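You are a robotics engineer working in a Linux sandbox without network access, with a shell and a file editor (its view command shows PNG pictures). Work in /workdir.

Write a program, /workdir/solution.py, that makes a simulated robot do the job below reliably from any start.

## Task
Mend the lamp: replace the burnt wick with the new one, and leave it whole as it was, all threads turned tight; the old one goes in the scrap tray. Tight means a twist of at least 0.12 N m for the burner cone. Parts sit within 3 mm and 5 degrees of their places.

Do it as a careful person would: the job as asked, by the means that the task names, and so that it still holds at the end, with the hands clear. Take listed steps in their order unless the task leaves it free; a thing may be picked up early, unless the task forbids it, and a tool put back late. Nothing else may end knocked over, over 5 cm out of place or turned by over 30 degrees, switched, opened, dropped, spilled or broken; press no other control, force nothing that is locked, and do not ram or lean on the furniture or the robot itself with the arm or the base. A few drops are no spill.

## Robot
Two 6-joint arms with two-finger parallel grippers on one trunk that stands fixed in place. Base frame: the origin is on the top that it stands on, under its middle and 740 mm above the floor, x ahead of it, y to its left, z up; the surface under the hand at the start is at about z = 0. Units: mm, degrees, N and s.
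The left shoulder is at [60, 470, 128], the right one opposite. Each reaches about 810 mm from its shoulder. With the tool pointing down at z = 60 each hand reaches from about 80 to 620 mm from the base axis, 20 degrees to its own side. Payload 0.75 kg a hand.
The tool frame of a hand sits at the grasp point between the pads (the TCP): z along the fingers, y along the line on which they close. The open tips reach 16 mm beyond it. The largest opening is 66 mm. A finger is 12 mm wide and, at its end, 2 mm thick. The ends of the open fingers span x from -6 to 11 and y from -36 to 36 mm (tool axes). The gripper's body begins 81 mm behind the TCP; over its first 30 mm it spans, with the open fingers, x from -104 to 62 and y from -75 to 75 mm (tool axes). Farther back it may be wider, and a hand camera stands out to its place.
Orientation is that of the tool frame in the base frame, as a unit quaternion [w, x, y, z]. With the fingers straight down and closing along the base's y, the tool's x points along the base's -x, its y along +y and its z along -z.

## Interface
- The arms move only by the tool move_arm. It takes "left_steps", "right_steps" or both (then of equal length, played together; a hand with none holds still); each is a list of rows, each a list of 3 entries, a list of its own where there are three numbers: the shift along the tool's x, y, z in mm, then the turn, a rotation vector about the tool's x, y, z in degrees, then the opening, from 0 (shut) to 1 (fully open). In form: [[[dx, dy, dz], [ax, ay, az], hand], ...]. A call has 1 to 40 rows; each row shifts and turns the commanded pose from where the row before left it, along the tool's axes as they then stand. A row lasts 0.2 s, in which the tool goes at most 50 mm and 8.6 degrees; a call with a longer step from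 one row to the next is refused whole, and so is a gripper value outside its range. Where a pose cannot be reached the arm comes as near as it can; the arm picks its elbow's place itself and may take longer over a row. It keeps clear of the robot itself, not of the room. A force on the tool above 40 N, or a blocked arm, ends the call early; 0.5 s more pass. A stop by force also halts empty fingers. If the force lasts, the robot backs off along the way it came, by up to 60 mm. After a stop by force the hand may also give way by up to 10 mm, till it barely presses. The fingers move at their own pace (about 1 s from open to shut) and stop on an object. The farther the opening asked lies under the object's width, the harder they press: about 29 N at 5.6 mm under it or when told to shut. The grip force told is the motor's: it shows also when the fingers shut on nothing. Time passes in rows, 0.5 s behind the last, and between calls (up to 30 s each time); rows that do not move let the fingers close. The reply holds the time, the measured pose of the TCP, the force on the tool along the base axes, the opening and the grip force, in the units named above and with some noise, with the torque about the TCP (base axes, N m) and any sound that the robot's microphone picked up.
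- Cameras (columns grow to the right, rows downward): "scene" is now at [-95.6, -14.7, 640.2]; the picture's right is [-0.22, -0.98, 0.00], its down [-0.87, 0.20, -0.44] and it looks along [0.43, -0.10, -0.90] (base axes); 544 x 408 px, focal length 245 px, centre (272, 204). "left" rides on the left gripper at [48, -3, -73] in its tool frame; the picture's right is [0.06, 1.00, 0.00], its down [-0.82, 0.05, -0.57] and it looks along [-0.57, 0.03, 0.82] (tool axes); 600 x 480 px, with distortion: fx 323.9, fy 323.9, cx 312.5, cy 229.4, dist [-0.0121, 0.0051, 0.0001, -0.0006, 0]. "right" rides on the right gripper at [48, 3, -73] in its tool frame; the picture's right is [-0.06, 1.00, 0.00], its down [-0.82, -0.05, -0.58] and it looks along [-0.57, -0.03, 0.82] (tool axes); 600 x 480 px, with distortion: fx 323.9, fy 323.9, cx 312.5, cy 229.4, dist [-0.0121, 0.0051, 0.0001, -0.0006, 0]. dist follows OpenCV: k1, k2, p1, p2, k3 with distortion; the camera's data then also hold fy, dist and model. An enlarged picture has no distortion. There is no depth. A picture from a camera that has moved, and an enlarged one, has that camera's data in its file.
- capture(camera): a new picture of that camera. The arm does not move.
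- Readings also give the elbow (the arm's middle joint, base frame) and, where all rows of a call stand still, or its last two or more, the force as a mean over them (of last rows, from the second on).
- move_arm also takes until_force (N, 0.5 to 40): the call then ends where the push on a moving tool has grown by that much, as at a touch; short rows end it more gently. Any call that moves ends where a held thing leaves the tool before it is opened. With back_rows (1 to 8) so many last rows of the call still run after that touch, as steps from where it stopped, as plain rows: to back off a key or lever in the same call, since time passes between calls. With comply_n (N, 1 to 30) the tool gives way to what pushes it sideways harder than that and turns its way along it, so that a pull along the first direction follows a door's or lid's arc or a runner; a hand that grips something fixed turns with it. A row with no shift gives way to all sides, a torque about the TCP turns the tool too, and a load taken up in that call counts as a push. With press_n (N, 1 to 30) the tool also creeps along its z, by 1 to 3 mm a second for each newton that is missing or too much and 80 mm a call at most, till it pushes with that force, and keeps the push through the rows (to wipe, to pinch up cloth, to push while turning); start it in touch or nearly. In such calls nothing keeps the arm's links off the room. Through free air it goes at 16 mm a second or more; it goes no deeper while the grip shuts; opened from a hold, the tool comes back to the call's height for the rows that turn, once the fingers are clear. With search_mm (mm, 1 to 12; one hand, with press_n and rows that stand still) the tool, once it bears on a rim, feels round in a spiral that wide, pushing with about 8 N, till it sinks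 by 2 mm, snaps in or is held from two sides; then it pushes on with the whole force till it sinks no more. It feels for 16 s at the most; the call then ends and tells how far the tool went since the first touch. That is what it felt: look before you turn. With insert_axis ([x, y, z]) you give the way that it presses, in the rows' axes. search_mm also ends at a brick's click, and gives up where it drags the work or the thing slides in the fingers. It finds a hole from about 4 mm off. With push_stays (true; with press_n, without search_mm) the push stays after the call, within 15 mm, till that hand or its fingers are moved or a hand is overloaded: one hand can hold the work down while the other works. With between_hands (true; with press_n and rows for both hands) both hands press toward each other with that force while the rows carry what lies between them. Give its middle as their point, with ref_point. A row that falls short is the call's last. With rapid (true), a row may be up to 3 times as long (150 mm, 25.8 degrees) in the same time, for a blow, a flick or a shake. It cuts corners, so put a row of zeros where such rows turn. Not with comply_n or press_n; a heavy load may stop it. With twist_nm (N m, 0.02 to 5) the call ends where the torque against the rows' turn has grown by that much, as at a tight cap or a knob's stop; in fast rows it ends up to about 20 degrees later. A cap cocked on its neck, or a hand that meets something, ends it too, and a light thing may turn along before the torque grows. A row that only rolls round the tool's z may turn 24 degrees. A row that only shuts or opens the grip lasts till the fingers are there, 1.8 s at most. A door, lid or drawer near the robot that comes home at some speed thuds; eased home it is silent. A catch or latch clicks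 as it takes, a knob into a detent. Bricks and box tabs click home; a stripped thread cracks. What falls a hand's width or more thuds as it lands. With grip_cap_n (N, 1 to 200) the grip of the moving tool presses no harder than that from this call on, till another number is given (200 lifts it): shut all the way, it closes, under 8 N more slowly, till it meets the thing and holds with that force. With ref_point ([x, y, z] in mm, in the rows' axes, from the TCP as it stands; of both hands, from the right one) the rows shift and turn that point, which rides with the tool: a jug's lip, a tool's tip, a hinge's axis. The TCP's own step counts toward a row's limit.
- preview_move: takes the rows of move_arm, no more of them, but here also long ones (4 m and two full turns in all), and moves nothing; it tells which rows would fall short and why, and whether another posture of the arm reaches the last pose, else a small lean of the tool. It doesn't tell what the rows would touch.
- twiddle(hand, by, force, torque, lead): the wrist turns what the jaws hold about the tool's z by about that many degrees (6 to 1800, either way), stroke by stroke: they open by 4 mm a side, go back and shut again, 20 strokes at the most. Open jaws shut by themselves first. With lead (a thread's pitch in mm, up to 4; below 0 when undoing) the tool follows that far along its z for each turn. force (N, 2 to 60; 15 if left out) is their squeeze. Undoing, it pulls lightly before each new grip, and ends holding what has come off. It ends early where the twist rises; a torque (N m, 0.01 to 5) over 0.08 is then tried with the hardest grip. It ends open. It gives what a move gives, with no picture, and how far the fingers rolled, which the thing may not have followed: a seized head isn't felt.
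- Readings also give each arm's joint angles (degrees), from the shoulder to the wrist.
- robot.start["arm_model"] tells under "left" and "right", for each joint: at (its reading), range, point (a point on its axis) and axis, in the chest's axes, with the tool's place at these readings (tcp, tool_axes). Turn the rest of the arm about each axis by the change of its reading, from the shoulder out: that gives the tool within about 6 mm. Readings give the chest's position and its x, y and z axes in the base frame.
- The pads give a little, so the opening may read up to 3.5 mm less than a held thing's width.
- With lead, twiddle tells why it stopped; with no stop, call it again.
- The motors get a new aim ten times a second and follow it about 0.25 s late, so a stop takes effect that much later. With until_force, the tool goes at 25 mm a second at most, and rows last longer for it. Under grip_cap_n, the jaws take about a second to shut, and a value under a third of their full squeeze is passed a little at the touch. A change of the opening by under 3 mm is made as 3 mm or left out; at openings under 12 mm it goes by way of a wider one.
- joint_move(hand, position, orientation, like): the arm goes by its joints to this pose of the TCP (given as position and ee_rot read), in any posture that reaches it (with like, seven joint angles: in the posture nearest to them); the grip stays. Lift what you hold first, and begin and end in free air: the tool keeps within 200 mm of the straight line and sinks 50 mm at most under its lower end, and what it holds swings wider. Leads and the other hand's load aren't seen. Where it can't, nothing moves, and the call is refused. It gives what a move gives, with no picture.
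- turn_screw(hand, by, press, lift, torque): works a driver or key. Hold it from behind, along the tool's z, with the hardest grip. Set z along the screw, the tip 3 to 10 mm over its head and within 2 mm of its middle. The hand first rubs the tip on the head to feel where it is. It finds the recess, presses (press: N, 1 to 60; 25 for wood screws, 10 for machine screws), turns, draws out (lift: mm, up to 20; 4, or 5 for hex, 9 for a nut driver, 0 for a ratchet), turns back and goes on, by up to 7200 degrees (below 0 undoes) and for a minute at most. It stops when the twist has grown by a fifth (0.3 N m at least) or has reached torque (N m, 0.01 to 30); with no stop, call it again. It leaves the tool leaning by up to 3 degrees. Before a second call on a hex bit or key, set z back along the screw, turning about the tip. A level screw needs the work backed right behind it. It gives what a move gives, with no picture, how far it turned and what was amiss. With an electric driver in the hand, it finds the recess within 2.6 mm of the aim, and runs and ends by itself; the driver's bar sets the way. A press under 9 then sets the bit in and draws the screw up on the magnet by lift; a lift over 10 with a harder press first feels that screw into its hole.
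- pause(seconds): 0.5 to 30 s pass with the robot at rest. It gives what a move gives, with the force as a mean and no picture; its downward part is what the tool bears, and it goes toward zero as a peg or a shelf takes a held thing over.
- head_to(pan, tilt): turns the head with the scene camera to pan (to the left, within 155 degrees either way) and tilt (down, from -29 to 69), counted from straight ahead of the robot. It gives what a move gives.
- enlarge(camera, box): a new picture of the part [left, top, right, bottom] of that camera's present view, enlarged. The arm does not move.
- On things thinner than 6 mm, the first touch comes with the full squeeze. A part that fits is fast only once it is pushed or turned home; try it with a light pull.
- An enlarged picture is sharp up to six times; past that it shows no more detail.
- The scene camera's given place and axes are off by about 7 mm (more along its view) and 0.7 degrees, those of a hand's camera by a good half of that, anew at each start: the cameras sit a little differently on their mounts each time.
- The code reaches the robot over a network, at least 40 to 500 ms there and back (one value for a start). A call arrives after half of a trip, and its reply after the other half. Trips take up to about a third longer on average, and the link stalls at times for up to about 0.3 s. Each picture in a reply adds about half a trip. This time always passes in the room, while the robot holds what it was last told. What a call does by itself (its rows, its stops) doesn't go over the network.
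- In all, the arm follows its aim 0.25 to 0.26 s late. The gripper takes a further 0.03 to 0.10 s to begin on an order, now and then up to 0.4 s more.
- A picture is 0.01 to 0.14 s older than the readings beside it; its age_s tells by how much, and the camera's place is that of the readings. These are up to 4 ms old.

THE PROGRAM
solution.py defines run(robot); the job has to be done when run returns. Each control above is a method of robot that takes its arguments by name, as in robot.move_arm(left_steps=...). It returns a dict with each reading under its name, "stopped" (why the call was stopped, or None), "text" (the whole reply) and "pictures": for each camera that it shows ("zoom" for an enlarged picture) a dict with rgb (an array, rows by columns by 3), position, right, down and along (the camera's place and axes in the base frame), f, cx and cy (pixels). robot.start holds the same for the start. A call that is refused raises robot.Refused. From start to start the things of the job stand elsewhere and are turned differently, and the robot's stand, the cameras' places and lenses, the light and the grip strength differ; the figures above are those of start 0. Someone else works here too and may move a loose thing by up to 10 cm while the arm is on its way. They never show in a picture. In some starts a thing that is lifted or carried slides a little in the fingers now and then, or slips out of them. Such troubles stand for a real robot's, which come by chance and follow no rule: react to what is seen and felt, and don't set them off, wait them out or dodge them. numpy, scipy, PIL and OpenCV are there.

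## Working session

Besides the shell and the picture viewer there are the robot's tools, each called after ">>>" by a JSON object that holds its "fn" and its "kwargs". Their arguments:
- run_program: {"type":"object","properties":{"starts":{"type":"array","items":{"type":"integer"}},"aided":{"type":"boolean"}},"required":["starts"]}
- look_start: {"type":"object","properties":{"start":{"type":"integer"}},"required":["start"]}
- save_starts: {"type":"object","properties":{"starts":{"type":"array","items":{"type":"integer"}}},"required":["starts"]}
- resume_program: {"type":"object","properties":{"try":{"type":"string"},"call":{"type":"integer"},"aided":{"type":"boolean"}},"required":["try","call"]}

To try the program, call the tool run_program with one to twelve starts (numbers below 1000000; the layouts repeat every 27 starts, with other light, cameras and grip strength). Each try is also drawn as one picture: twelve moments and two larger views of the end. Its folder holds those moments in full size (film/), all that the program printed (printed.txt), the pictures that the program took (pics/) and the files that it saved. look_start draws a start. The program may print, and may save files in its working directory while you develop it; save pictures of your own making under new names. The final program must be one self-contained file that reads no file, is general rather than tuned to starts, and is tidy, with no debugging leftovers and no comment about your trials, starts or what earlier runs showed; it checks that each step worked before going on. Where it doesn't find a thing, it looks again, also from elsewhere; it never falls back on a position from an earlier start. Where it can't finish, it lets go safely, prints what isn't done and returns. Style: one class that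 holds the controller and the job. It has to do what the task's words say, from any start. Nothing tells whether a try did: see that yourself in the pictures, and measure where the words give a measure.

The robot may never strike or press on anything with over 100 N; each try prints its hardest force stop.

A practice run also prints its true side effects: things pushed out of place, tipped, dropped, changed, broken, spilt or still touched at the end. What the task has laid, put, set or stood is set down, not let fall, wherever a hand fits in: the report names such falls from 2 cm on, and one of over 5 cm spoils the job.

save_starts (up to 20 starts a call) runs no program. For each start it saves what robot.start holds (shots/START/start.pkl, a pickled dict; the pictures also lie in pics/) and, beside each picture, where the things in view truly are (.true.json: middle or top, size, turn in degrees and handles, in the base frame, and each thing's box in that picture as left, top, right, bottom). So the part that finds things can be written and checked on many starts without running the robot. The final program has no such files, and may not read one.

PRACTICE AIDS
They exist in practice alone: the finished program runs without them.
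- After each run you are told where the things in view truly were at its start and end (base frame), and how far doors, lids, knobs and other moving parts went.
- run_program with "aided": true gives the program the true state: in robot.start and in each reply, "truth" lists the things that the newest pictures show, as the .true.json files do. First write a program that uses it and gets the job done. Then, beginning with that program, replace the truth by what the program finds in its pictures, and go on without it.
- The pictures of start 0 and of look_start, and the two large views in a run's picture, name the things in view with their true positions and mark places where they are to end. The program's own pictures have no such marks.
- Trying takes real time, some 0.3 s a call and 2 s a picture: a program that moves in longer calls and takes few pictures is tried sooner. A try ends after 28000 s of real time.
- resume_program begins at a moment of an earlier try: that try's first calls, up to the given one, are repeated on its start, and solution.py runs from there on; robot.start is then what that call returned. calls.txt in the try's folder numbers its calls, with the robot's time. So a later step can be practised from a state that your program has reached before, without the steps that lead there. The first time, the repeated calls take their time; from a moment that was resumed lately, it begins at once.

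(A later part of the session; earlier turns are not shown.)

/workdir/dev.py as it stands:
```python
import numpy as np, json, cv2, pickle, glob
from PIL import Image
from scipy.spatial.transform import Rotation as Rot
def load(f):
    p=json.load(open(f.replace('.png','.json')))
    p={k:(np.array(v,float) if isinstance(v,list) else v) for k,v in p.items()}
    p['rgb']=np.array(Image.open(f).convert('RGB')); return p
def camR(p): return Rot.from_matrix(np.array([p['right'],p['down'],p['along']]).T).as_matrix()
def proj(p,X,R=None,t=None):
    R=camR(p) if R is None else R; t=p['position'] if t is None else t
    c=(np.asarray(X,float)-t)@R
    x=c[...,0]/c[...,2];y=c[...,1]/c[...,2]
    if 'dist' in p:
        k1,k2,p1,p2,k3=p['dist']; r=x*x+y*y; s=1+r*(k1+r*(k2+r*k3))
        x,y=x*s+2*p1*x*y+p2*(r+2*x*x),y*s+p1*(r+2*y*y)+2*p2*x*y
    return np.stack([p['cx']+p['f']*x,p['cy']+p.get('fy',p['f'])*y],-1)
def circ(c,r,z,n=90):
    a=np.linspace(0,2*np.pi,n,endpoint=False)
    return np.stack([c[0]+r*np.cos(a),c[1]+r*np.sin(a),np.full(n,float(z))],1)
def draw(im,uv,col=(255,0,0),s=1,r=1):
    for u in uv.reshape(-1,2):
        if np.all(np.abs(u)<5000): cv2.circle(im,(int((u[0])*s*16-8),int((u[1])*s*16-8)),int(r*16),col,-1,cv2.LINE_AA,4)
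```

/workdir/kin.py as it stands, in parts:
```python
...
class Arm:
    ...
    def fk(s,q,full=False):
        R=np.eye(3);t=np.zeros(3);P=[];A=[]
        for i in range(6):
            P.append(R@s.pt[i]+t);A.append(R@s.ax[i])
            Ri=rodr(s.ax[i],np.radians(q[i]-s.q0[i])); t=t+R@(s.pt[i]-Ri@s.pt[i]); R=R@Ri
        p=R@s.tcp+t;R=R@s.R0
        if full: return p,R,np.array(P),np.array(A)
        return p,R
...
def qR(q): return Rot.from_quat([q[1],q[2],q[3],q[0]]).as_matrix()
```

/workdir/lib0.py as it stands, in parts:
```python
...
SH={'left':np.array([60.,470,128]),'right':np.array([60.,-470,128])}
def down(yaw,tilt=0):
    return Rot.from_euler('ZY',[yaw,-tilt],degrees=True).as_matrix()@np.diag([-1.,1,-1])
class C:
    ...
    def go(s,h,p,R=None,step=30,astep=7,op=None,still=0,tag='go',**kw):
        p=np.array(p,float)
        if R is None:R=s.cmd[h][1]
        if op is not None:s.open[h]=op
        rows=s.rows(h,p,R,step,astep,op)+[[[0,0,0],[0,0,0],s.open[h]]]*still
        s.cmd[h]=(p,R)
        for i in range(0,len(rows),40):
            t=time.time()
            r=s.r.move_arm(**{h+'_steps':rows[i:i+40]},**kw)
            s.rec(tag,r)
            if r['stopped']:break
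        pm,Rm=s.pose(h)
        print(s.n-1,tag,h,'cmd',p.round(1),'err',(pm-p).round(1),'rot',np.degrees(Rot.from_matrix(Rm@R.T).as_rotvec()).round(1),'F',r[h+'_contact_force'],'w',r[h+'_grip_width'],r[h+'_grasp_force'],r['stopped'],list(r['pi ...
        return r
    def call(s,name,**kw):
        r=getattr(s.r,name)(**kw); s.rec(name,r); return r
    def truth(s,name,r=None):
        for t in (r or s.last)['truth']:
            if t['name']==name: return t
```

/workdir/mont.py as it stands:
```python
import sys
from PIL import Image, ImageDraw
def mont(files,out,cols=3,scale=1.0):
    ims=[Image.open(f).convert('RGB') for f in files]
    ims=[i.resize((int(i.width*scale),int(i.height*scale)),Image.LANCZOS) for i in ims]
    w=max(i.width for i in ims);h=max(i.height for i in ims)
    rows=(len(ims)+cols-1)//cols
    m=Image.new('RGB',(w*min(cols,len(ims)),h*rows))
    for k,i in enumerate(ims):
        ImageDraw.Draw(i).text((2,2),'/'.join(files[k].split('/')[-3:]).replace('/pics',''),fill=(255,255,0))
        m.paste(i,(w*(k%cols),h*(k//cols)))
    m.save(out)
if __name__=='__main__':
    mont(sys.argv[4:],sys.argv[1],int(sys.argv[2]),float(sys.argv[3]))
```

```bash
cd /workdir; python3 - <<'E'
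from dev import *
from kin import *
np.set_printoptions(precision=2,suppress=True,linewidth=190)
for s in range(0,40,3):
    d=pickle.load(open(f'shots/{s}/start.pkl','rb'))
    for h in('left','right')[:1+(s<7)]:
        p=d['pictures'][h];R=qR(d[h+'_ee_rot']);t=np.array(d[h+'_position'])
        a=Arm(d['arm_model'][h])
        print(s,h,R.T@(p['position']-t),R.T@p['along'],R.T@p['right'],p['f'],p['cx'],p['cy'],p.get('dist'),p['rgb'].shape,a.pt[1],a.fk(np.zeros(6))[0],d[h+'_grip_width'])
E
cat > exp.py <<'E'
def ik(h,p,R):
    w=p-199.7*R[:,2]-SH[h]; a1=np.arctan2(w[1],w[0]); D=np.linalg.norm(w); ph=np.arctan2(np.hypot(w[0],w[1]),w[2]); Lu=305.84
    if D>598: return None
    a2=ph-np.arccos((Lu*Lu+D*D-9e4)/(2*Lu*D))-np.arctan2(59.5,300); a23=ph+np.arccos((9e4+D*D-Lu*Lu)/(600*D))
    M=Rot.from_euler('ZY',[a1,a23]).as_matrix().T@R
    a=np.degrees([a1,a2,a23-a2,np.arctan2(M[1,2],M[0,2]),np.arccos(M[2,2]),np.arctan2(M[2,1],-M[2,0])])
    return a if a[4]<121 and abs(a[5])<165 and a[1]<66 and a[4]>15 else None
def run(robot):
    t0=time.time()
    c=C(robot); h='right'
    c.cmd={k:(c.cmd[k][0],down(0)) for k in SH}
    def yawof(p): d=p-SH[h]; return np.degrees(np.arctan2(d[1],d[0]))
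    L=np.array(c.truth('blue lamp base')['centre']); L[2]=0
    Z=np.array([0,0,1.])
    if abs(L[0]-213)<2 and robot.start['pictures']['scene']['f']>240:
        yaw=yawof(L); u=np.array([np.cos(np.radians(yaw)),np.sin(np.radians(yaw)),0])
        for dist,z,t in((110,280,35),(110,200,45),(120,150,50),(120,110,45)):
            c.go(h,L-dist*u+z*Z,down(yaw,t),still=2); c.call('capture',camera=h)
            c.call('enlarge',camera=h,box=[190,10,440,210]);c.call('enlarge',camera=h,box=[190,190,440,390])
        c.go(h,L-200*u+280*Z,down(yaw,20))
        c.call('enlarge',camera='scene',box=[200,20,400,170])
    rs=np.random.RandomState(1)
    p=np.array([300,-400,250.]); c.go(h,p,down(yawof(p)))
    for k in range(25):
        while 1:
            r=rs.uniform(230,580);a=np.radians(rs.uniform(-60,10)); p=SH[h]+[r*np.cos(a),r*np.sin(a),0];p[2]=rs.uniform(50,330)
            R=down(yawof(p)+rs.uniform(-60,60),rs.uniform(-10,25))
            if p[0]<420 and ik(h,p,R) is not None and all(ik(h,p+d,R) is not None for d in np.eye(3)*25):break
        c.go(h,p,R,still=2)
        c.call('pause',seconds=1.5)
        for j in range(2):
            d=rs.randn(3);d*=18/np.linalg.norm(d)
            c.go(h,p+d*(1-j),Rot.from_rotvec(rs.randn(3)*.02).as_matrix()@R,step=5,still=2)
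    print('real',time.time()-t0)
E
cat lib0.py exp.py | sed "s/^        print(s.n-1,tag/        if 'reach' in r['text'] or r['stopped']: print(s.n-1,tag/" > solution.py
```

```text
0 left [ 47.48  -2.71 -72.63] [-0.57  0.03  0.82] [0.06 1.   0.  ] 323.9 312.5 229.4 [-0.01  0.01  0.   -0.    0.  ] (480, 600, 3) [ 60. 470. 128.] [119.35 470.04 927.78] 66.0
0 right [ 47.78   3.24 -72.91] [-0.57 -0.04  0.82] [-0.06  1.    0.  ] 323.9 312.5 229.4 [-0.01  0.01  0.   -0.    0.  ] (480, 600, 3) [  60. -470.  128.] [ 119.29 -469.96  927.7 ] 66.0
3 left [ 47.43  -2.4  -72.93] [-0.57  0.04  0.82] [ 0.06  1.   -0.  ] 323.9 312.5 229.4 [-0.01  0.01  0.   -0.    0.  ] (480, 600, 3) [ 60. 470. 128.] [119.48 470.   927.85] 66.0
3 right [ 47.74   3.16 -72.92] [-0.57 -0.03  0.82] [-0.06  1.   -0.  ] 323.9 312.5 229.4 [-0.01  0.01  0.   -0.    0.  ] (480, 600, 3) [  60. -470.  128.] [ 119.53 -469.97  927.69] 66.0
6 left [ 47.83  -3.3  -72.51] [-0.57  0.03  0.82] [0.06 1.   0.  ] 323.9 312.5 229.4 [-0.01  0.01  0.   -0.    0.  ] (480, 600, 3) [ 60. 470. 128.] [119.35 470.02 927.75] 65.9
6 right [ 47.54   2.56 -73.23] [-0.57 -0.04  0.82] [-0.06  1.    0.  ] 323.9 312.5 229.4 [-0.01  0.01  0.   -0.    0.  ] (480, 600, 3) [  60. -470.  128.] [ 119.46 -469.97  927.82] 65.9
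9 left [ 48.18  -3.41 -72.43] [-0.57  0.03  0.82] [0.06 1.   0.  ] 323.9 312.5 229.4 [-0.01  0.01  0.   -0.    0.  ] (480, 600, 3) [ 60. 470. 128.] [119.53 469.96 927.73] 66.1
12 left [ 48.04  -3.26 -73.13] [-0.57  0.03  0.82] [0.06 1.   0.  ] 323.9 312.5 229.4 [-0.01  0.01  0.   -0.    0.  ] (480, 600, 3) [ 60. 470. 128.] [119.47 469.98 927.76] 66.0
15 left [ 47.18  -3.61 -72.96] [-0.58  0.04  0.82] [ 0.06  1.   -0.  ] 323.9 312.5 229.4 [-0.01  0.01  0.   -0.    0.  ] (480, 600, 3) [ 60. 470. 128.] [119.47 470.01 927.85] 66.0
18 left [ 48.44  -3.06 -72.83] [-0.57  0.03  0.82] [ 0.06  1.   -0.  ] 323.9 312.5 229.4 [-0.01  0.01  0.   -0.    0.  ] (480, 600, 3) [ 60. 470. 128.] [119.4  470.04 927.8 ] 66.0
21 left [ 48.14  -3.51 -72.43] [-0.57  0.03  0.82] [0.06 1.   0.  ] 323.9 312.5 229.4 [-0.01  0.01  0.   -0.    0.  ] (480, 600, 3) [ 60. 470. 128.] [119.41 470.02 927.8 ] 65.9
24 left [ 46.83  -2.79 -72.52] [-0.57  0.03  0.82] [ 0.06  1.   -0.  ] 323.9 312.5 229.4 [-0.01  0.01  0.   -0.    0.  ] (480, 600, 3) [ 60. 470. 128.] [119.52 470.02 927.92] 66.0
27 left [ 47.38  -2.96 -72.54] [-0.58  0.04  0.82] [ 0.06  1.   -0.  ] 323.9 312.5 229.4 [-0.01  0.01  0.   -0.    0.  ] (480, 600, 3) [ 60. 470. 128.] [119.51 470.06 927.72] 66.1
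30 left [ 48.13  -3.16 -73.03] [-0.57  0.04  0.82] [ 0.06  1.   -0.  ] 323.9 312.5 229.4 [-0.01  0.01  0.   -0.    0.  ] (480, 600, 3) [ 60. 470. 128.] [119.55 470.06 927.73] 66.0
33 left [ 47.03  -2.79 -72.62] [-0.57  0.04  0.82] [ 0.06  1.   -0.  ] 323.9 312.5 229.4 [-0.01  0.01  0.   -0.    0.  ] (480, 600, 3) [ 60. 470. 128.] [119.45 469.94 927.82] 65.9
36 left [ 47.18  -2.66 -72.64] [-0.57  0.04  0.82] [ 0.06  1.   -0.  ] 323.9 312.5 229.4 [-0.01  0.01  0.   -0.    0.  ] (480, 600, 3) [ 60. 470. 128.] [119.5  470.   927.69] 65.9
39 left [ 48.13  -2.6  -73.12] [-0.58  0.03  0.82] [ 0.06  1.   -0.  ] 323.9 312.5 229.4 [-0.01  0.01  0.   -0.    0.  ] (480, 600, 3) [ 60. 470. 128.] [119.57 470.04 927.88] 66.0
```

>>> {"fn": "run_program", "kwargs": {"starts": [0,1,2], "aided": true}}

```text
start 0: the program ran to its end; ended at 235 s after 119 calls; force stops 0; side effects: none; picture: runs/008_start0/film.png
truly, at the start (base frame, mm): blue lamp base middle [213.0, 139.0, 67.0], turned -74.0 degrees; new wick middle [212.0, -83.0, 26.0], turned 77.0 degrees; glass chimney middle [213.0, 139.0, 175.0], turned -74.0 degrees; lamp shade middle [213.0, 139.0, 165.0], turned -74.0 degrees; scrap tray top [31.0, -156.0, 4.0], turned -64.0 degrees; leaflet middle [300.0, 490.0, 133.0], turned -70.0 degrees
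truly, at the end (base frame, mm): blue lamp base middle [213.0, 139.0, 67.0], turned -74.0 degrees; new wick middle [212.0, -83.0, 26.0], turned 77.0 degrees; glass chimney middle [213.0, 139.0, 175.0], turned -74.0 degrees; lamp shade middle [213.0, 139.0, 165.0], turned -74.0 degrees; scrap tray top [31.0, -156.0, 4.0], turned -64.0 degrees; leaflet middle [300.0, 490.0, 133.0], turned -70.0 degrees
real 214.1769826412201

start 1: the program ran to its end; ended at 219 s after 101 calls; force stops 0; side effects: none; picture: runs/008_start1/film.png
truly, at the start (base frame, mm): blue lamp base middle [57.0, 189.0, 67.0], turned -103.0 degrees; new wick middle [158.0, 69.0, 26.0], turned 9.0 degrees; glass chimney middle [57.0, 189.0, 175.0], turned -103.0 degrees; lamp shade middle [57.0, 189.0, 165.0], turned -103.0 degrees; scrap tray top [231.0, -233.0, 4.0], turned -129.0 degrees; leaflet middle [333.0, 275.0, 133.0], turned -94.0 degrees; scrap tray middle [231.0, -233.0, 11.0], turned -129.0 degrees
truly, at the end (base frame, mm): blue lamp base middle [57.0, 189.0, 67.0], turned -103.0 degrees; new wick middle [158.0, 69.0, 26.0], turned 9.0 degrees; glass chimney middle [57.0, 189.0, 175.0], turned -103.0 degrees; lamp shade middle [57.0, 189.0, 165.0], turned -103.0 degrees; scrap tray top [231.0, -233.0, 4.0], turned -129.0 degrees; leaflet middle [333.0, 275.0, 133.0], turned -94.0 degrees
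real 196.318696975708

start 2: the program ran to its end; ended at 217 s after 101 calls; force stops 0; side effects: none; picture: runs/008_start2/film.png
truly, at the start (base frame, mm): blue lamp base middle [104.0, 139.0, 67.0], turned -147.0 degrees; new wick middle [262.0, -55.0, 26.0], turned 27.0 degrees; glass chimney middle [104.0, 139.0, 175.0], turned -147.0 degrees; lamp shade middle [104.0, 139.0, 165.0], turned -147.0 degrees; scrap tray top [40.0, -208.0, 4.0], turned -119.0 degrees; leaflet middle [454.0, 420.0, 133.0], turned -97.0 degrees
truly, at the end (base frame, mm): blue lamp base middle [104.0, 139.0, 67.0], turned -147.0 degrees; new wick middle [262.0, -55.0, 26.0], turned 27.0 degrees; glass chimney middle [104.0, 139.0, 175.0], turned -147.0 degrees; lamp shade middle [104.0, 139.0, 165.0], turned -147.0 degrees; scrap tray top [40.0, -208.0, 4.0], turned -119.0 degrees; leaflet middle [454.0, 420.0, 133.0], turned -97.0 degrees
real 194.52894926071167
```

```bash
cd /workdir; ls runs/008_start0/pics/*.png
```

```text
runs/008_start0/pics/000_left.png
runs/008_start0/pics/000_right.png
runs/008_start0/pics/000_scene.png
runs/008_start0/pics/002_right.png
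runs/008_start0/pics/003_zoom.png
runs/008_start0/pics/004_zoom.png
runs/008_start0/pics/007_right.png
runs/008_start0/pics/008_zoom.png
runs/008_start0/pics/009_zoom.png
runs/008_start0/pics/011_right.png
runs/008_start0/pics/012_zoom.png
runs/008_start0/pics/013_zoom.png
runs/008_start0/pics/015_right.png
runs/008_start0/pics/016_zoom.png
runs/008_start0/pics/017_zoom.png
runs/008_start0/pics/020_zoom.png
```

```bash
cd /workdir; python3 mont.py pics/a.png 3 0.9 runs/008_start0/pics/0{07,11,15}_right.png runs/008_start0/pics/0{08,12,16,09,13,20}_zoom.png
cat > kin2.py <<'E'
import numpy as np
from scipy.spatial.transform import Rotation as Rot
SH={'left':np.array([60.,470,128]),'right':np.array([60.,-470,128])}
def ik(h,p,R):
    w=p-199.7*R[:,2]-SH[h]; a1=np.arctan2(w[1],w[0]); D=np.linalg.norm(w); ph=np.arctan2(np.hypot(w[0],w[1]),w[2]); Lu=305.84
    a2=ph-np.arccos((Lu*Lu+D*D-9e4)/(2*Lu*D))-np.arctan2(59.5,300); a23=ph+np.arccos((9e4+D*D-Lu*Lu)/(600*D))
    M=Rot.from_euler('ZY',[a1,a23]).as_matrix().T@R
    return np.degrees([a1,a2,a23-a2,np.arctan2(M[1,2],M[0,2]),np.arccos(M[2,2]),np.arctan2(M[2,1],-M[2,0])])
E
cat > an3.py <<'E'
import pickle,numpy as np
from kin2 import *
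from kin import qR
np.set_printoptions(precision=2,suppress=True,linewidth=190)
for st in (0,1,2):
    L=[d for d in pickle.load(open(f'runs/008_start{st}/log.pkl','rb')) if 'right_position' in d]
    h='right';D=[];creep=[];qp=None
    for k,d in enumerate(L):
        q=ik(h,np.array(d['right_position']),qR(d['right_ee_rot'])); qc=ik(h,*d['cmd'][h]) if k else q
        if d['tag']=='pause': creep.append(np.r_[q-qp,qc-qp])
        if k and d['tag']=='go' and L[k-1]['tag']!='start':
            a2,a23,a235=np.radians([q[1]+11.2,q[1]+q[2],q[1]+q[2]+q[4]])
            D.append(np.r_[qc-q,q-qp,np.sin(a2),np.sin(a23),np.sin(a235),np.linalg.norm(d['cmd'][h][0]-L[k-1]['cmd'][h][0])<25])
        qp=q
    D=np.array(D);creep=np.array(creep);print(st,'creep',np.abs(creep[:,:6]).mean(0),'lag',np.abs(creep[:,6:]).mean(0))
    for j in range(6):
        m=(np.abs(D[:,6+j])>.4)&(D[:,15]>0); s=np.sign(D[m,6+j]); 
        F=np.c_[np.ones(m.sum()),D[m,12:14]] if j in(1,2) else np.ones((m.sum(),1))
        A=np.hstack([F,F*s[:,None]]); x=np.linalg.lstsq(A,D[m,j],rcond=None)[0]
        print(' j',j,m.sum(),x,'res',np.std(A@x-D[m,j]).round(2))
E
python3 an3.py
```

```text
0 creep [0.02 0.04 0.08 0.03 0.07 0.06] lag [0.19 0.55 0.39 0.25 0.34 0.4 ]
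 j 0 40 [-0.05  0.14] res 0.16
 j 1 26 [ 0.58 -1.37 -1.39 -0.07  0.76  0.89] res 0.18
 j 2 40 [-0.35  0.52  0.36  0.13  0.32  0.32] res 0.22
 j 3 37 [-0.16  0.16] res 0.22
 j 4 42 [-0.37  0.22] res 0.21
 j 5 47 [0.08 0.18] res 0.33
1 creep [0.04 0.04 0.1  0.05 0.07 0.1 ] lag [0.14 0.53 0.41 0.21 0.34 0.33]
 j 0 40 [0.03 0.2 ] res 0.18
 j 1 26 [ 0.37 -1.16 -1.02 -0.23  0.51  1.14] res 0.12
 j 2 40 [-0.54  0.21  0.52  0.01 -0.05  0.48] res 0.19
 j 3 37 [-0.23  0.17] res 0.25
 j 4 43 [-0.3  0.2] res 0.21
 j 5 46 [0.15 0.26] res 0.36
2 creep [0.03 0.05 0.09 0.03 0.06 0.08] lag [0.19 0.49 0.29 0.21 0.34 0.35]
 j 0 40 [-0.03  0.13] res 0.13
 j 1 29 [ 1.16 -1.33 -1.93  0.33  0.49  0.49] res 0.13
 j 2 42 [-1.47  0.64  1.64  0.38 -0.26  0.03] res 0.18
 j 3 38 [-0.06  0.13] res 0.25
 j 4 44 [-0.37  0.18] res 0.19
 j 5 47 [0.19 0.27] res 0.32
```

View /workdir/pics/a.png

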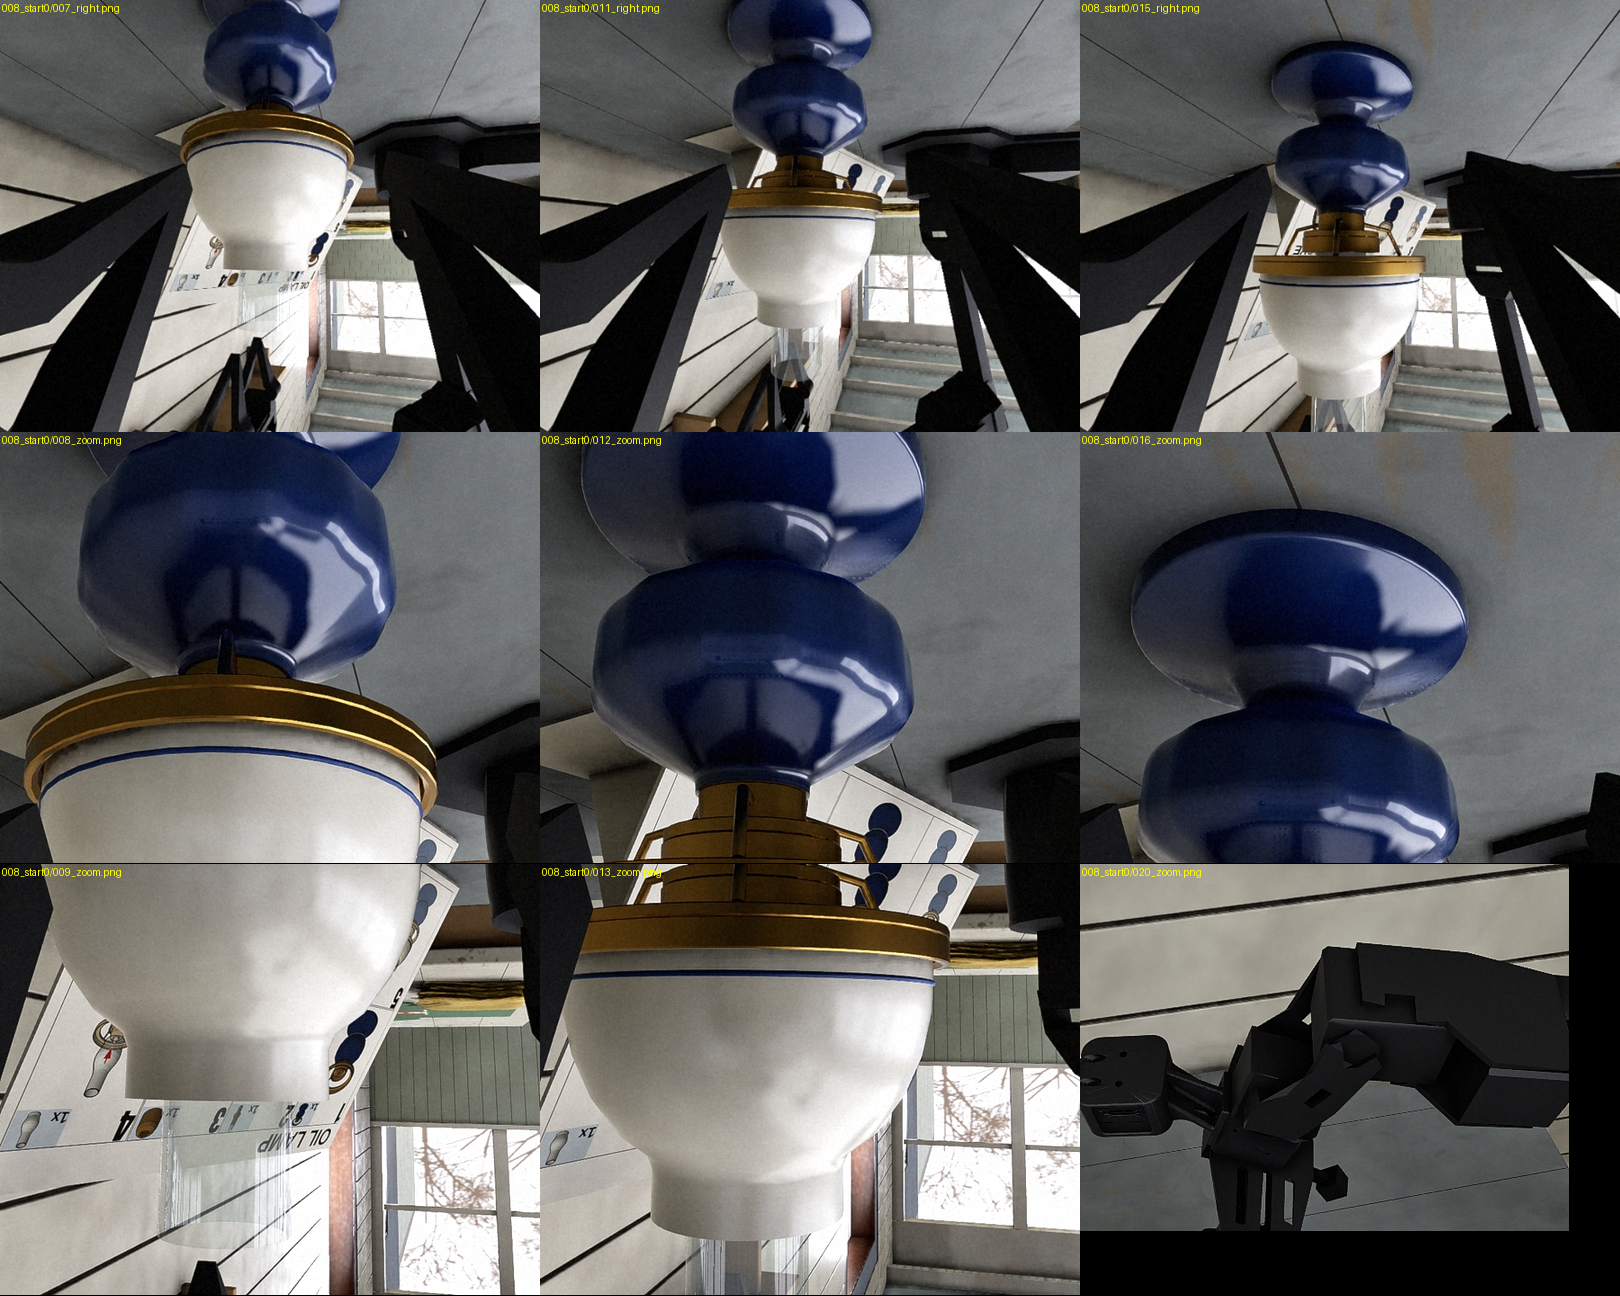

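```bash
cd /workdir; cat > an3.py <<'E'
import pickle,numpy as np
from kin2 import *
from kin import qR
np.set_printoptions(precision=2,suppress=True,linewidth=190)
for st in (1,):
    L=[d for d in pickle.load(open(f'runs/008_start{st}/log.pkl','rb')) if 'right_position' in d]
    h='right';qp=None
    for k,d in enumerate(L[:42]):
        q=ik(h,np.array(d['right_position']),qR(d['right_ee_rot'])); qc=ik(h,*d['cmd'][h]) if k else q
        if k and d['tag']=='go': print(k,np.sign(np.round(q-qp)).astype(int),qc-q,q[[1,2,4,5]].round(),d['clock'])
        qp=q
E
python3 an3.py
```

```text
1 [ 1 -1  1  0 -1  0] [ 0.57 -0.65  0.6   0.02 -0.65  0.3 ] [-20. 106.  94.  -0.] 1.4
2 [-1 -1  1 -1 -1  1] [ 0.15  0.2   0.22 -0.4  -0.26  0.76] [-22. 128.  65.  14.] 4.5
4 [ 1  1 -1 -1  1  1] [ 0.56  0.24 -0.41 -0.63 -0.21  1.01] [-18. 125.  67.  20.] 8.4
5 [-1 -1  1  1 -1 -1] [ 0.21 -1.4   0.67 -0.51 -0.62  0.39] [-21. 128.  65.  17.] 10.2
6 [ 1  1  1 -1 -1 -1] [ 0.13  0.5  -0.4  -0.23 -0.81  0.23] [-10. 135.  35.  12.] 12.8
8 [-1  0  1  1 -1 -1] [ 0.29  0.08 -0.02 -0.88  0.09  1.11] [-10. 137.  31.  10.] 16.6
9 [ 1  0 -1 -1  1  1] [ 0.21  0.1  -0.51 -0.32 -0.29  0.24] [-10. 135.  33.  14.] 18.4
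10 [-1 -1 -1  1  1 -1] [ 0.25 -0.28 -0.11 -0.55 -0.02  0.62] [-12.  94. 102.  11.] 21.6
12 [ 0  0 -1  0  1  0] [ 0.48 -1.04 -0.17 -0.27  0.1   0.24] [-12.  92. 106.  11.] 25.5
13 [ 0  0  1 -1 -1  1] [ 0.37 -0.26  0.72 -0.45 -0.5   0.35] [-12.  93. 103.  12.] 27.3
14 [ 1 -1  1  1 -1 -1] [-0.03 -0.65  0.6  -0.09 -0.93  0.01] [-36. 141.  55.  -6.] 29.9
16 [-1  1 -1  1 -1 -1] [ 0.18  0.4  -0.34 -0.47 -0.74  0.56] [-32. 139.  53.  -7.] 33.7
17 [-1 -1  1  1  1 -1] [-0.18 -0.73  0.21  0.1   0.06  0.19] [-35. 141.  55.  -8.] 35.5
18 [-1  1 -1 -1  1  1] [-0.24  0.27 -0.3  -0.23 -0.39  0.45] [ -5. 131.  55.  55.] 39.5
20 [ 1 -1  0  0  1  1] [ 0.06 -1.31  0.32 -0.2  -0.07  0.55] [ -7. 131.  58.  56.] 43.4
21 [-1  1  0  0 -1 -1] [-0.27  0.2  -0.25 -0.17 -0.35 -0.11] [ -5. 131.  55.  53.] 45.2
22 [ 0  0 -1  1  1 -1] [-0.06 -0.   -0.3   0.03 -0.48 -0.27] [ -5. 126.  65.  49.] 46.6
24 [ 0  1 -1  1 -1 -1] [-0.19  0.13 -0.25  0.01 -0.83 -0.12] [ -3. 123.  64.  47.] 50.4
25 [ 0 -1  1 -1 -1  1] [ 0.32 -1.42  0.61 -0.49 -0.73  0.79] [ -5. 126.  63.  50.] 52.2
26 [ 1  1 -1 -1  1 -1] [ 0.02  0.01 -0.33 -0.5  -0.21  0.16] [ -3. 109.  78. -15.] 55.4
28 [ 1  1 -1 -1  1  1] [ 0.25 -0.02 -0.34 -0.46 -0.3   0.61] [ -1. 105.  79. -14.] 59.3
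29 [-1  0  1  1  0 -1] [-0.03 -1.38  0.52 -0.3  -0.3   0.25] [ -1. 107.  79. -15.] 61.0
30 [ 1 -1  1  1 -1 -1] [ 0.14 -1.6   0.74 -0.13 -0.84  0.06] [ -5. 125.  60. -39.] 63.2
32 [1 0 1 0 0 1] [ 0.18 -1.21  0.23 -0.26  0.12  0.28] [ -5. 126.  60. -36.] 67.1
33 [-1 -1  0  1 -1 -1] [-0.23 -1.39  0.31  0.12 -0.49 -0.06] [ -6. 126.  58. -42.] 68.9
34 [ 1  1 -1 -1  1  1] [ 0.12 -0.15 -0.13 -0.31 -0.43  0.57] [  2. 105.  69. -16.] 70.7
36 [-1  0 -1  0  1 -1] [-0.26 -0.85 -0.09 -0.16 -0.52 -0.18] [  2. 104.  69. -19.] 74.5
37 [ 1  1  0 -1  1  1] [ 0.2   0.02  0.   -0.39 -0.25  0.54] [  3. 104.  70. -16.] 76.3
38 [ 1 -1  1 -1 -1 -1] [-0.04 -1.06  0.34 -0.5  -0.29 -0.03] [ -9. 132.  60. -54.] 78.5
40 [ 0 -1 -1  1  1  0] [-0.12 -0.99 -0.61 -0.01  0.07  0.15] [ -9. 130.  64. -54.] 82.4
41 [-1  0  1 -1 -1 -1] [-0.01 -0.36  0.67 -0.5  -0.63  0.33] [ -9. 132.  60. -55.] 84.2
```

```bash
cd /workdir; cat > vis0.py <<'E'
# development-only fitter: shapes with free profile parameters
from dev import *
from scipy.ndimage import map_coordinates
def segs(shape):
    S=[];lab=[];vi=[];k=0
    for line in shape:
        for a,b in zip(line[:-1],line[1:]): S.append([a[0],a[1],b[0],b[1]]);lab.append(b[2]);vi.append(k);k+=1
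        k+=1
    return np.array(S,float),lab,np.array(vi)
def cast(S,e,d):
    dr=S[:,2]-S[:,0];dz=S[:,3]-S[:,1];dz=np.where(np.abs(dz)<1e-2,1e-2,dz);k=dr/dz
    r0=S[:,0]+k*(e[2]-S[:,1]); kd=k*d[:,2:3]
    A=(d[:,0]**2+d[:,1]**2)[:,None]-kd**2;B=(d[:,:2]@e[:2])[:,None]-r0*kd;C=e[:2]@e[:2]-r0**2
    D=B*B-A*C; sq=np.sqrt(np.maximum(D,0)); best=np.full(A.shape,np.inf)
    for s in(1,-1):
        t=(-B+s*sq)/A; u=(e[2]+t*d[:,2:3]-S[:,1])/dz
        best=np.where((D>=0)&(t>0)&(u>=0)&(u<=1)&(t<best),t,best)
    j=best.argmin(1);t=best.min(1); return np.where(np.isfinite(t),j,-1),t
def outline(shape,e,f,sp=5):
    S,lab,vi=segs(shape); V=np.array([v[:2] for l in shape for v in l],float)
    re=np.hypot(e[0],e[1]);ae=np.arctan2(e[1],e[0]); out=[]
    px=f/np.linalg.norm(e-[0,0,V[:,1].mean()])
    for i,(r,z) in enumerate(V):
        if r<.5: continue
        n=int(max(24,2*np.pi*r*px/sp)); a=np.arange(n)*2*np.pi/n
        out.append(np.c_[np.full(n,i),np.full(n,i),np.zeros(n),a,-np.sin(a),np.cos(a),np.zeros(n)])
    for s,i in zip(S,vi):
        dr,dz=s[2]-s[0],s[3]-s[1]
        if abs(dz)<1e-3:continue
        c=(s[0]+dr/dz*(e[2]-s[1]))/re
        if abs(c)>=1:continue
        n=int(max(1,np.hypot(dr,dz)*px/sp));u=(np.arange(n)+.5)/n
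        for a in(ae+np.arccos(c),ae-np.arccos(c)):
            T=np.array([dr*np.cos(a),dr*np.sin(a),dz])/np.hypot(dr,dz)
            out.append(np.c_[np.full(n,i),np.full(n,i+1),u,np.full(n,a),np.tile(T,(n,1))])
    O=np.vstack(out);X=pts(V,O);T=O[:,4:7]
    d=X-e;L=np.linalg.norm(d,axis=1);N=np.cross(d,T);N/=np.linalg.norm(N,axis=1)[:,None]+1e-9
    op=np.array([l[0]!='g' for l in lab]);ids=np.array([hash(l)%10007 for l in lab]+[-1])
    res=[]
    for s in(1,-1):
        dd=d+s*.12*N; j,t=cast(S,e,dd); j2,t2=cast(S[op],e,dd) if op.any() else (j,t*np.inf); res.append((j,t*L-L,t2*L-L))
    (j1,t1,o1),(j2,t2,o2)=res
    ok=(np.maximum(o1,o2)>-1.5)&(np.minimum(np.abs(t1),np.abs(t2))<6)&(np.minimum(o1,o2)>-6)&((ids[j1]!=ids[j2])|(np.abs(np.minimum(t1,1e4)-np.minimum(t2,1e4))>8))
    lab=np.array(lab+['-'])
    return O[ok],V,N[ok],lab[j1[ok]],lab[j2[ok]]
def pts(V,O):
    rz=V[O[:,0].astype(int)]*(1-O[:,2:3])+V[O[:,1].astype(int)]*O[:,2:3]
    return np.c_[rz[:,0]*np.cos(O[:,3]),rz[:,0]*np.sin(O[:,3]),rz[:,1]]
def overlay(p,shape,R,t,s=1,col=(255,0,0),im=None,r=.7):
    O,V,N,a,b=outline(shape,t,p['f']*s)
    if im is None: im=cv2.resize(p['rgb'],None,fx=s,fy=s,interpolation=cv2.INTER_CUBIC)
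    draw(im,proj(p,pts(V,O),R,t),col,s,r); return im
def edges(p,uv,n,rad,sig):
    if 'sm' not in p: p['sm']=cv2.GaussianBlur(np.sqrt(p['rgb'].astype(np.float32)+4),(0,0),.8)
    s=np.arange(-rad,rad+.1,.5);xy=uv[:,None]+n[:,None]*s[None,:,None]-.5
    pr=cv2.remap(p['sm'],xy.astype(np.float32),None,cv2.INTER_CUBIC,borderMode=cv2.BORDER_REPLICATE)
    d=np.gradient(pr,axis=1)*2; m=d.mean(2,keepdims=True); g=np.sqrt(m[...,0]**2+6*((d-m)**2).mean(2))
    pk=np.zeros_like(g,bool);pk[:,1:-1]=(g[:,1:-1]>=g[:,2:])&(g[:,1:-1]>g[:,:-2])
    sc=pk*g/(g+.6)*np.exp(-s**2/2/sig**2); k=np.clip(sc.argmax(1),1,len(s)-2);i=np.arange(len(k))
    off=s[k]+.25*(g[i,k-1]-g[i,k+1])/np.minimum(g[i,k-1]+g[i,k+1]-2*g[i,k],-1e-6)
    h,w=p['rgb'].shape[:2]
    return off,sc[i,k]*((uv>3).all(1)&(uv[:,0]<w-3)&(uv[:,1]<h-3))
def bundle(shape,groups,free,sigs=(12,9,7,5,4,3,2,2,1.5,1.5),use=lambda a,b:np.ones(len(a),bool),ps=2.):
    "groups: [R,t,[pictures]]; free(r,z,i)->(bool,bool)"
    V0=np.array([v[:2] for l in shape for v in l],float); nv=V0.size
    fr=np.array([free(*v) for v in V0]).ravel()
    for sig in sigs:
        n=nv+6*len(groups);H=np.zeros((n,n));g=np.zeros(n);tot=[]
        for gi,(R,t,ps_) in enumerate(groups):
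            for p in ps_:
                O,V,N,a,b=outline(shape,t,p['f']);m=use(a,b);O=O[m];N=N[m];X=pts(V,O);uv=proj(p,X,R,t)
                m=(uv>3).all(1)&(uv[:,0]<p['rgb'].shape[1]-3)&(uv[:,1]<p['rgb'].shape[0]-3)
                if m.sum()<3: continue
                O,N,X,uv=O[m],N[m],X[m],uv[m]
                nn=proj(p,X+.01*N,R,t)-uv; tt=proj(p,X+.01*O[:,4:7],R,t)-uv; nn=np.c_[-tt[:,1],tt[:,0]];nn/=np.linalg.norm(nn,axis=1)[:,None]
                z=max(1,(p['f']/324)**.6)
                off,w=edges(p,uv,nn,np.ceil(2.5*sig*z),sig*z); off=np.where(w>0,off,0)
                D=np.stack([((proj(p,X+.01*k,R,t)-uv)*nn).sum(1)/.01 for k in np.eye(3)],1)
                Jm=np.zeros((len(X),n));Jm[:,nv+6*gi:nv+6*gi+3]=-D;Jm[:,nv+6*gi+3:nv+6*gi+6]=-np.cross(X-t,D)
                dr=D[:,0]*np.cos(O[:,3])+D[:,1]*np.sin(O[:,3]);i=np.arange(len(X))
                for c,u in((0,1-O[:,2]),(1,O[:,2])):
                    np.add.at(Jm,(i,2*O[:,c].astype(int)),dr*u);np.add.at(Jm,(i,2*O[:,c].astype(int)+1),D[:,2]*u)
                H+=Jm.T@(Jm*w[:,None]);g+=Jm.T@(w*off);tot.append((w.mean().round(2),np.sqrt((w*off**2).sum()/w.sum()).round(2)))
        pw=np.r_[np.where(fr,1/ps**2*sig**2*3,1e9),np.tile([1e-2]*3+[100]*3,len(groups))]
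        g[:nv]+=pw[:nv]*(V0-V).ravel()*fr
        x=np.linalg.solve(H+np.diag(pw),g); V=V+x[:nv].reshape(-1,2); k=0
        for l in shape:
            for i in range(len(l)): l[i]=(V[k,0],V[k,1],l[i][2]);k+=1
        for gi,G in enumerate(groups):
            y=x[nv+6*gi:nv+6*gi+6];G[1]=G[1]+y[:3];G[0]=Rot.from_rotvec(y[3:]).as_matrix()@G[0]
    print('fit',[(float(a),float(b)) for a,b in tot])
def shift(p,shape,R,t,rad=50,use=lambda a,b:np.ones(len(a),bool)):
    O,V,N,a,b=outline(shape,t,p['f']);m=use(a,b);O=O[m];X=pts(V,O);uv=proj(p,X,R,t);tt=proj(p,X+.01*O[:,4:7],R,t)-uv; nn=np.c_[-tt[:,1],tt[:,0]];nn/=np.linalg.norm(nn,axis=1)[:,None]
    sm=cv2.GaussianBlur(np.sqrt(p['rgb'].astype(np.float32)+4),(0,0),2.5);gx=np.gradient(sm,axis=1);gy=np.gradient(sm,axis=0);best=(-1,)
    for dx in range(-rad,rad+1,2):
        for dy in range(-rad,rad+1,2):
            x=np.clip(uv[:,0]+dx,0,sm.shape[1]-1).astype(int);y=np.clip(uv[:,1]+dy,0,sm.shape[0]-1).astype(int)
            g=np.linalg.norm(gx[y,x]*nn[:,:1]+gy[y,x]*nn[:,1:],axis=1)*(x>0)*(y>0)*(y<sm.shape[0]-1);s=(g/(g+.5)).sum()
            if s>best[0]:best=(s,dx,dy)
    return R@Rot.from_rotvec(np.array([best[2],-best[1],0])/p['f']).as_matrix()
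def show(shape):
    for l in shape: print([(round(float(v[0]),1),round(float(v[1]),1),v[2]) for v in l])
E
cat > f1.py <<'E'
from vis0 import *
base=[(0,0,''),(47,0,'b'),(47,5,'b'),(40,10,'b'),(20,18,'b'),(14,28,'b'),(20,38,'b'),(38,46,'b'),(45,56,'b'),(45,70,'b'),(36,82,'b'),(19,92,'b'),(19,95,'b'),(18,95.1,'b'),(18,105,'y'),(28,105.1,'y'),(28,120,'y'),(0,120.1,'y')]
ring=[(46,124,''),(57,124,'y'),(57,134,'y'),(54.5,134,'y'),(54.5,127,'y'),(46,127,'y'),(46,124,'y')]
shade=[(52,127,''),(52,140,'w'),(51,150,'w'),(48.5,160,'w'),(44.5,170,'w'),(38.5,179,'w'),(31,187,'w'),(27.5,191,'w'),(27.5,203,'w'),(25,203,'w2'),(25,191,'d'),(0,150,'d')]
shape=[base,ring,shade]
L=np.array([213,139,0.]);groups=[]
d='runs/008_start0/pics/'
for ns in((2,3,4),(7,8,9),(11,12,13),(15,16,17)):
    P=[load(d+f'{n:03d}_{"zoom" if i else "right"}.png') for i,n in enumerate(ns)]
    t=P[0]['position']-L;R=shift(P[0],shape,camR(P[0]),t);groups.append([R,t,P])
for n in(2,6,10):
    P=[load(f'runs/006_start0/pics/{n:03d}_left.png')];t=P[0]['position']-L;R=shift(P[0],shape,camR(P[0]),t);groups.append([R,t,P])
g1=[[R,t,P[:1]] for R,t,P in groups]
bundle(shape,g1,lambda r,z:(0,0),sigs=(6,5,4,3,3,2,2))
groups=[[a[0],a[1],b[2]] for a,b in zip(g1,groups)]
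bundle(shape,groups,lambda r,z:(r>0 and r!=57 ,z not in(0,134,203,127)),sigs=(5,5,4,4,3,3,3,2,2,2,1.5,1.5,1,1))
show(shape)
for R,t,P in groups: print((t+L-P[0]['position']).round(1),np.degrees(Rot.from_matrix(R@camR(P[0]).T).as_rotvec()).round(2))
pickle.dump((shape,[(R,t) for R,t,P in groups]),open('f1.pkl','wb'))
ims=[overlay(groups[g][2][k],shape,*groups[g][:2]) for g,k in((1,1),(2,1),(3,1),(1,2),(3,2),(6,0))]
Image.fromarray(np.vstack([np.hstack(ims[:3]),np.hstack(ims[3:])])).save('pics/a.png')
E
time python3 f1.py
```

```text
fit [(0.54, 1.24), (0.49, 1.16), (0.41, 1.17), (0.51, 1.13), (0.57, 0.98), (0.57, 1.07), (0.51, 0.91)]
fit [(0.47, 0.69), (0.47, 1.07), (0.41, 1.08), (0.44, 0.64), (0.46, 0.95), (0.51, 0.8), (0.44, 0.61), (0.47, 0.97), (0.52, 0.73), (0.53, 0.57), (0.43, 0.99), (0.63, 0.81), (0.5, 0.6), (0.5, 0.65), (0.44, 0.65)]
[(0.0, 0.0, ''), (50.9, 5.0, 'b'), (48.0, 5.9, 'b'), (43.9, 10.7, 'b'), (20.7, 18.3, 'b'), (16.6, 27.9, 'b'), (20.3, 37.9, 'b'), (40.1, 45.9, 'b'), (45.7, 52.4, 'b'), (45.3, 69.2, 'b'), (37.1, 80.0, 'b'), (17.7, 90.6, 'b'), (17.1, 94.9, 'b'), (16.5, 95.7, 'b'), (15.8, 104.2, 'y'), (25.9, 107.3, 'y'), (26.8, 121.6, 'y'), (-0.0, 120.1, 'y')]
[(46.0, 124.0, ''), (56.4, 123.9, 'y'), (57.1, 133.6, 'y'), (54.2, 133.1, 'y'), (54.8, 127.0, 'y'), (46.0, 127.0, 'y'), (46.0, 124.2, 'y')]
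[(54.4, 127.5, ''), (52.6, 139.4, 'w'), (51.0, 150.8, 'w'), (49.0, 158.9, 'w'), (44.1, 169.8, 'w'), (36.8, 179.6, 'w'), (28.4, 186.0, 'w'), (28.6, 190.5, 'w'), (26.1, 203.2, 'w'), (26.1, 203.1, 'w2'), (24.5, 191.1, 'd'), (0.0, 150.0, 'd')]
[-3.3 -2.6  0.5] [ 0.17 -3.06  1.05]
[ 0.3  4.6 -2. ] [-0.32 -2.43  3.57]
[ 1.1  3.6 -4.4] [ 0.69 -2.06  5.02]
[ 2.3  3.  -4.2] [ 0.57 -2.27  5.56]
[ 1.7 -4.3 -0.5] [-2.1  -0.96 -0.98]
[-0.1 -3.5  1.4] [-1.99 -1.29 -2.03]
[-4.6 -7.1  1.3] [-1.93 -2.34 -3.08]Traceback (most recent call last):
  File "/workdir/f1.py", line 21, in <module>
    Image.fromarray(np.vstack([np.hstack(ims[:3]),np.hstack(ims[3:])])).save('pics/a.png')
                                                  ~~~~~~~~~^^^^^^^^^
    return _nx.concatenate(arrs, 1, dtype=dtype, casting=casting)
           ~~~~~~~~~~~~~~~^^^^^^^^^^^^^^^^^^^^^^^^^^^^^^^^^^^^^^^
ValueError: all the input array dimensions except for the concatenation axis must match exactly, but along dimension 0, the array at index 0 has size 479 and the array at index 2 has size 480

real	0m5.245s
user	0m8.208s
sys	0m1.034s
```

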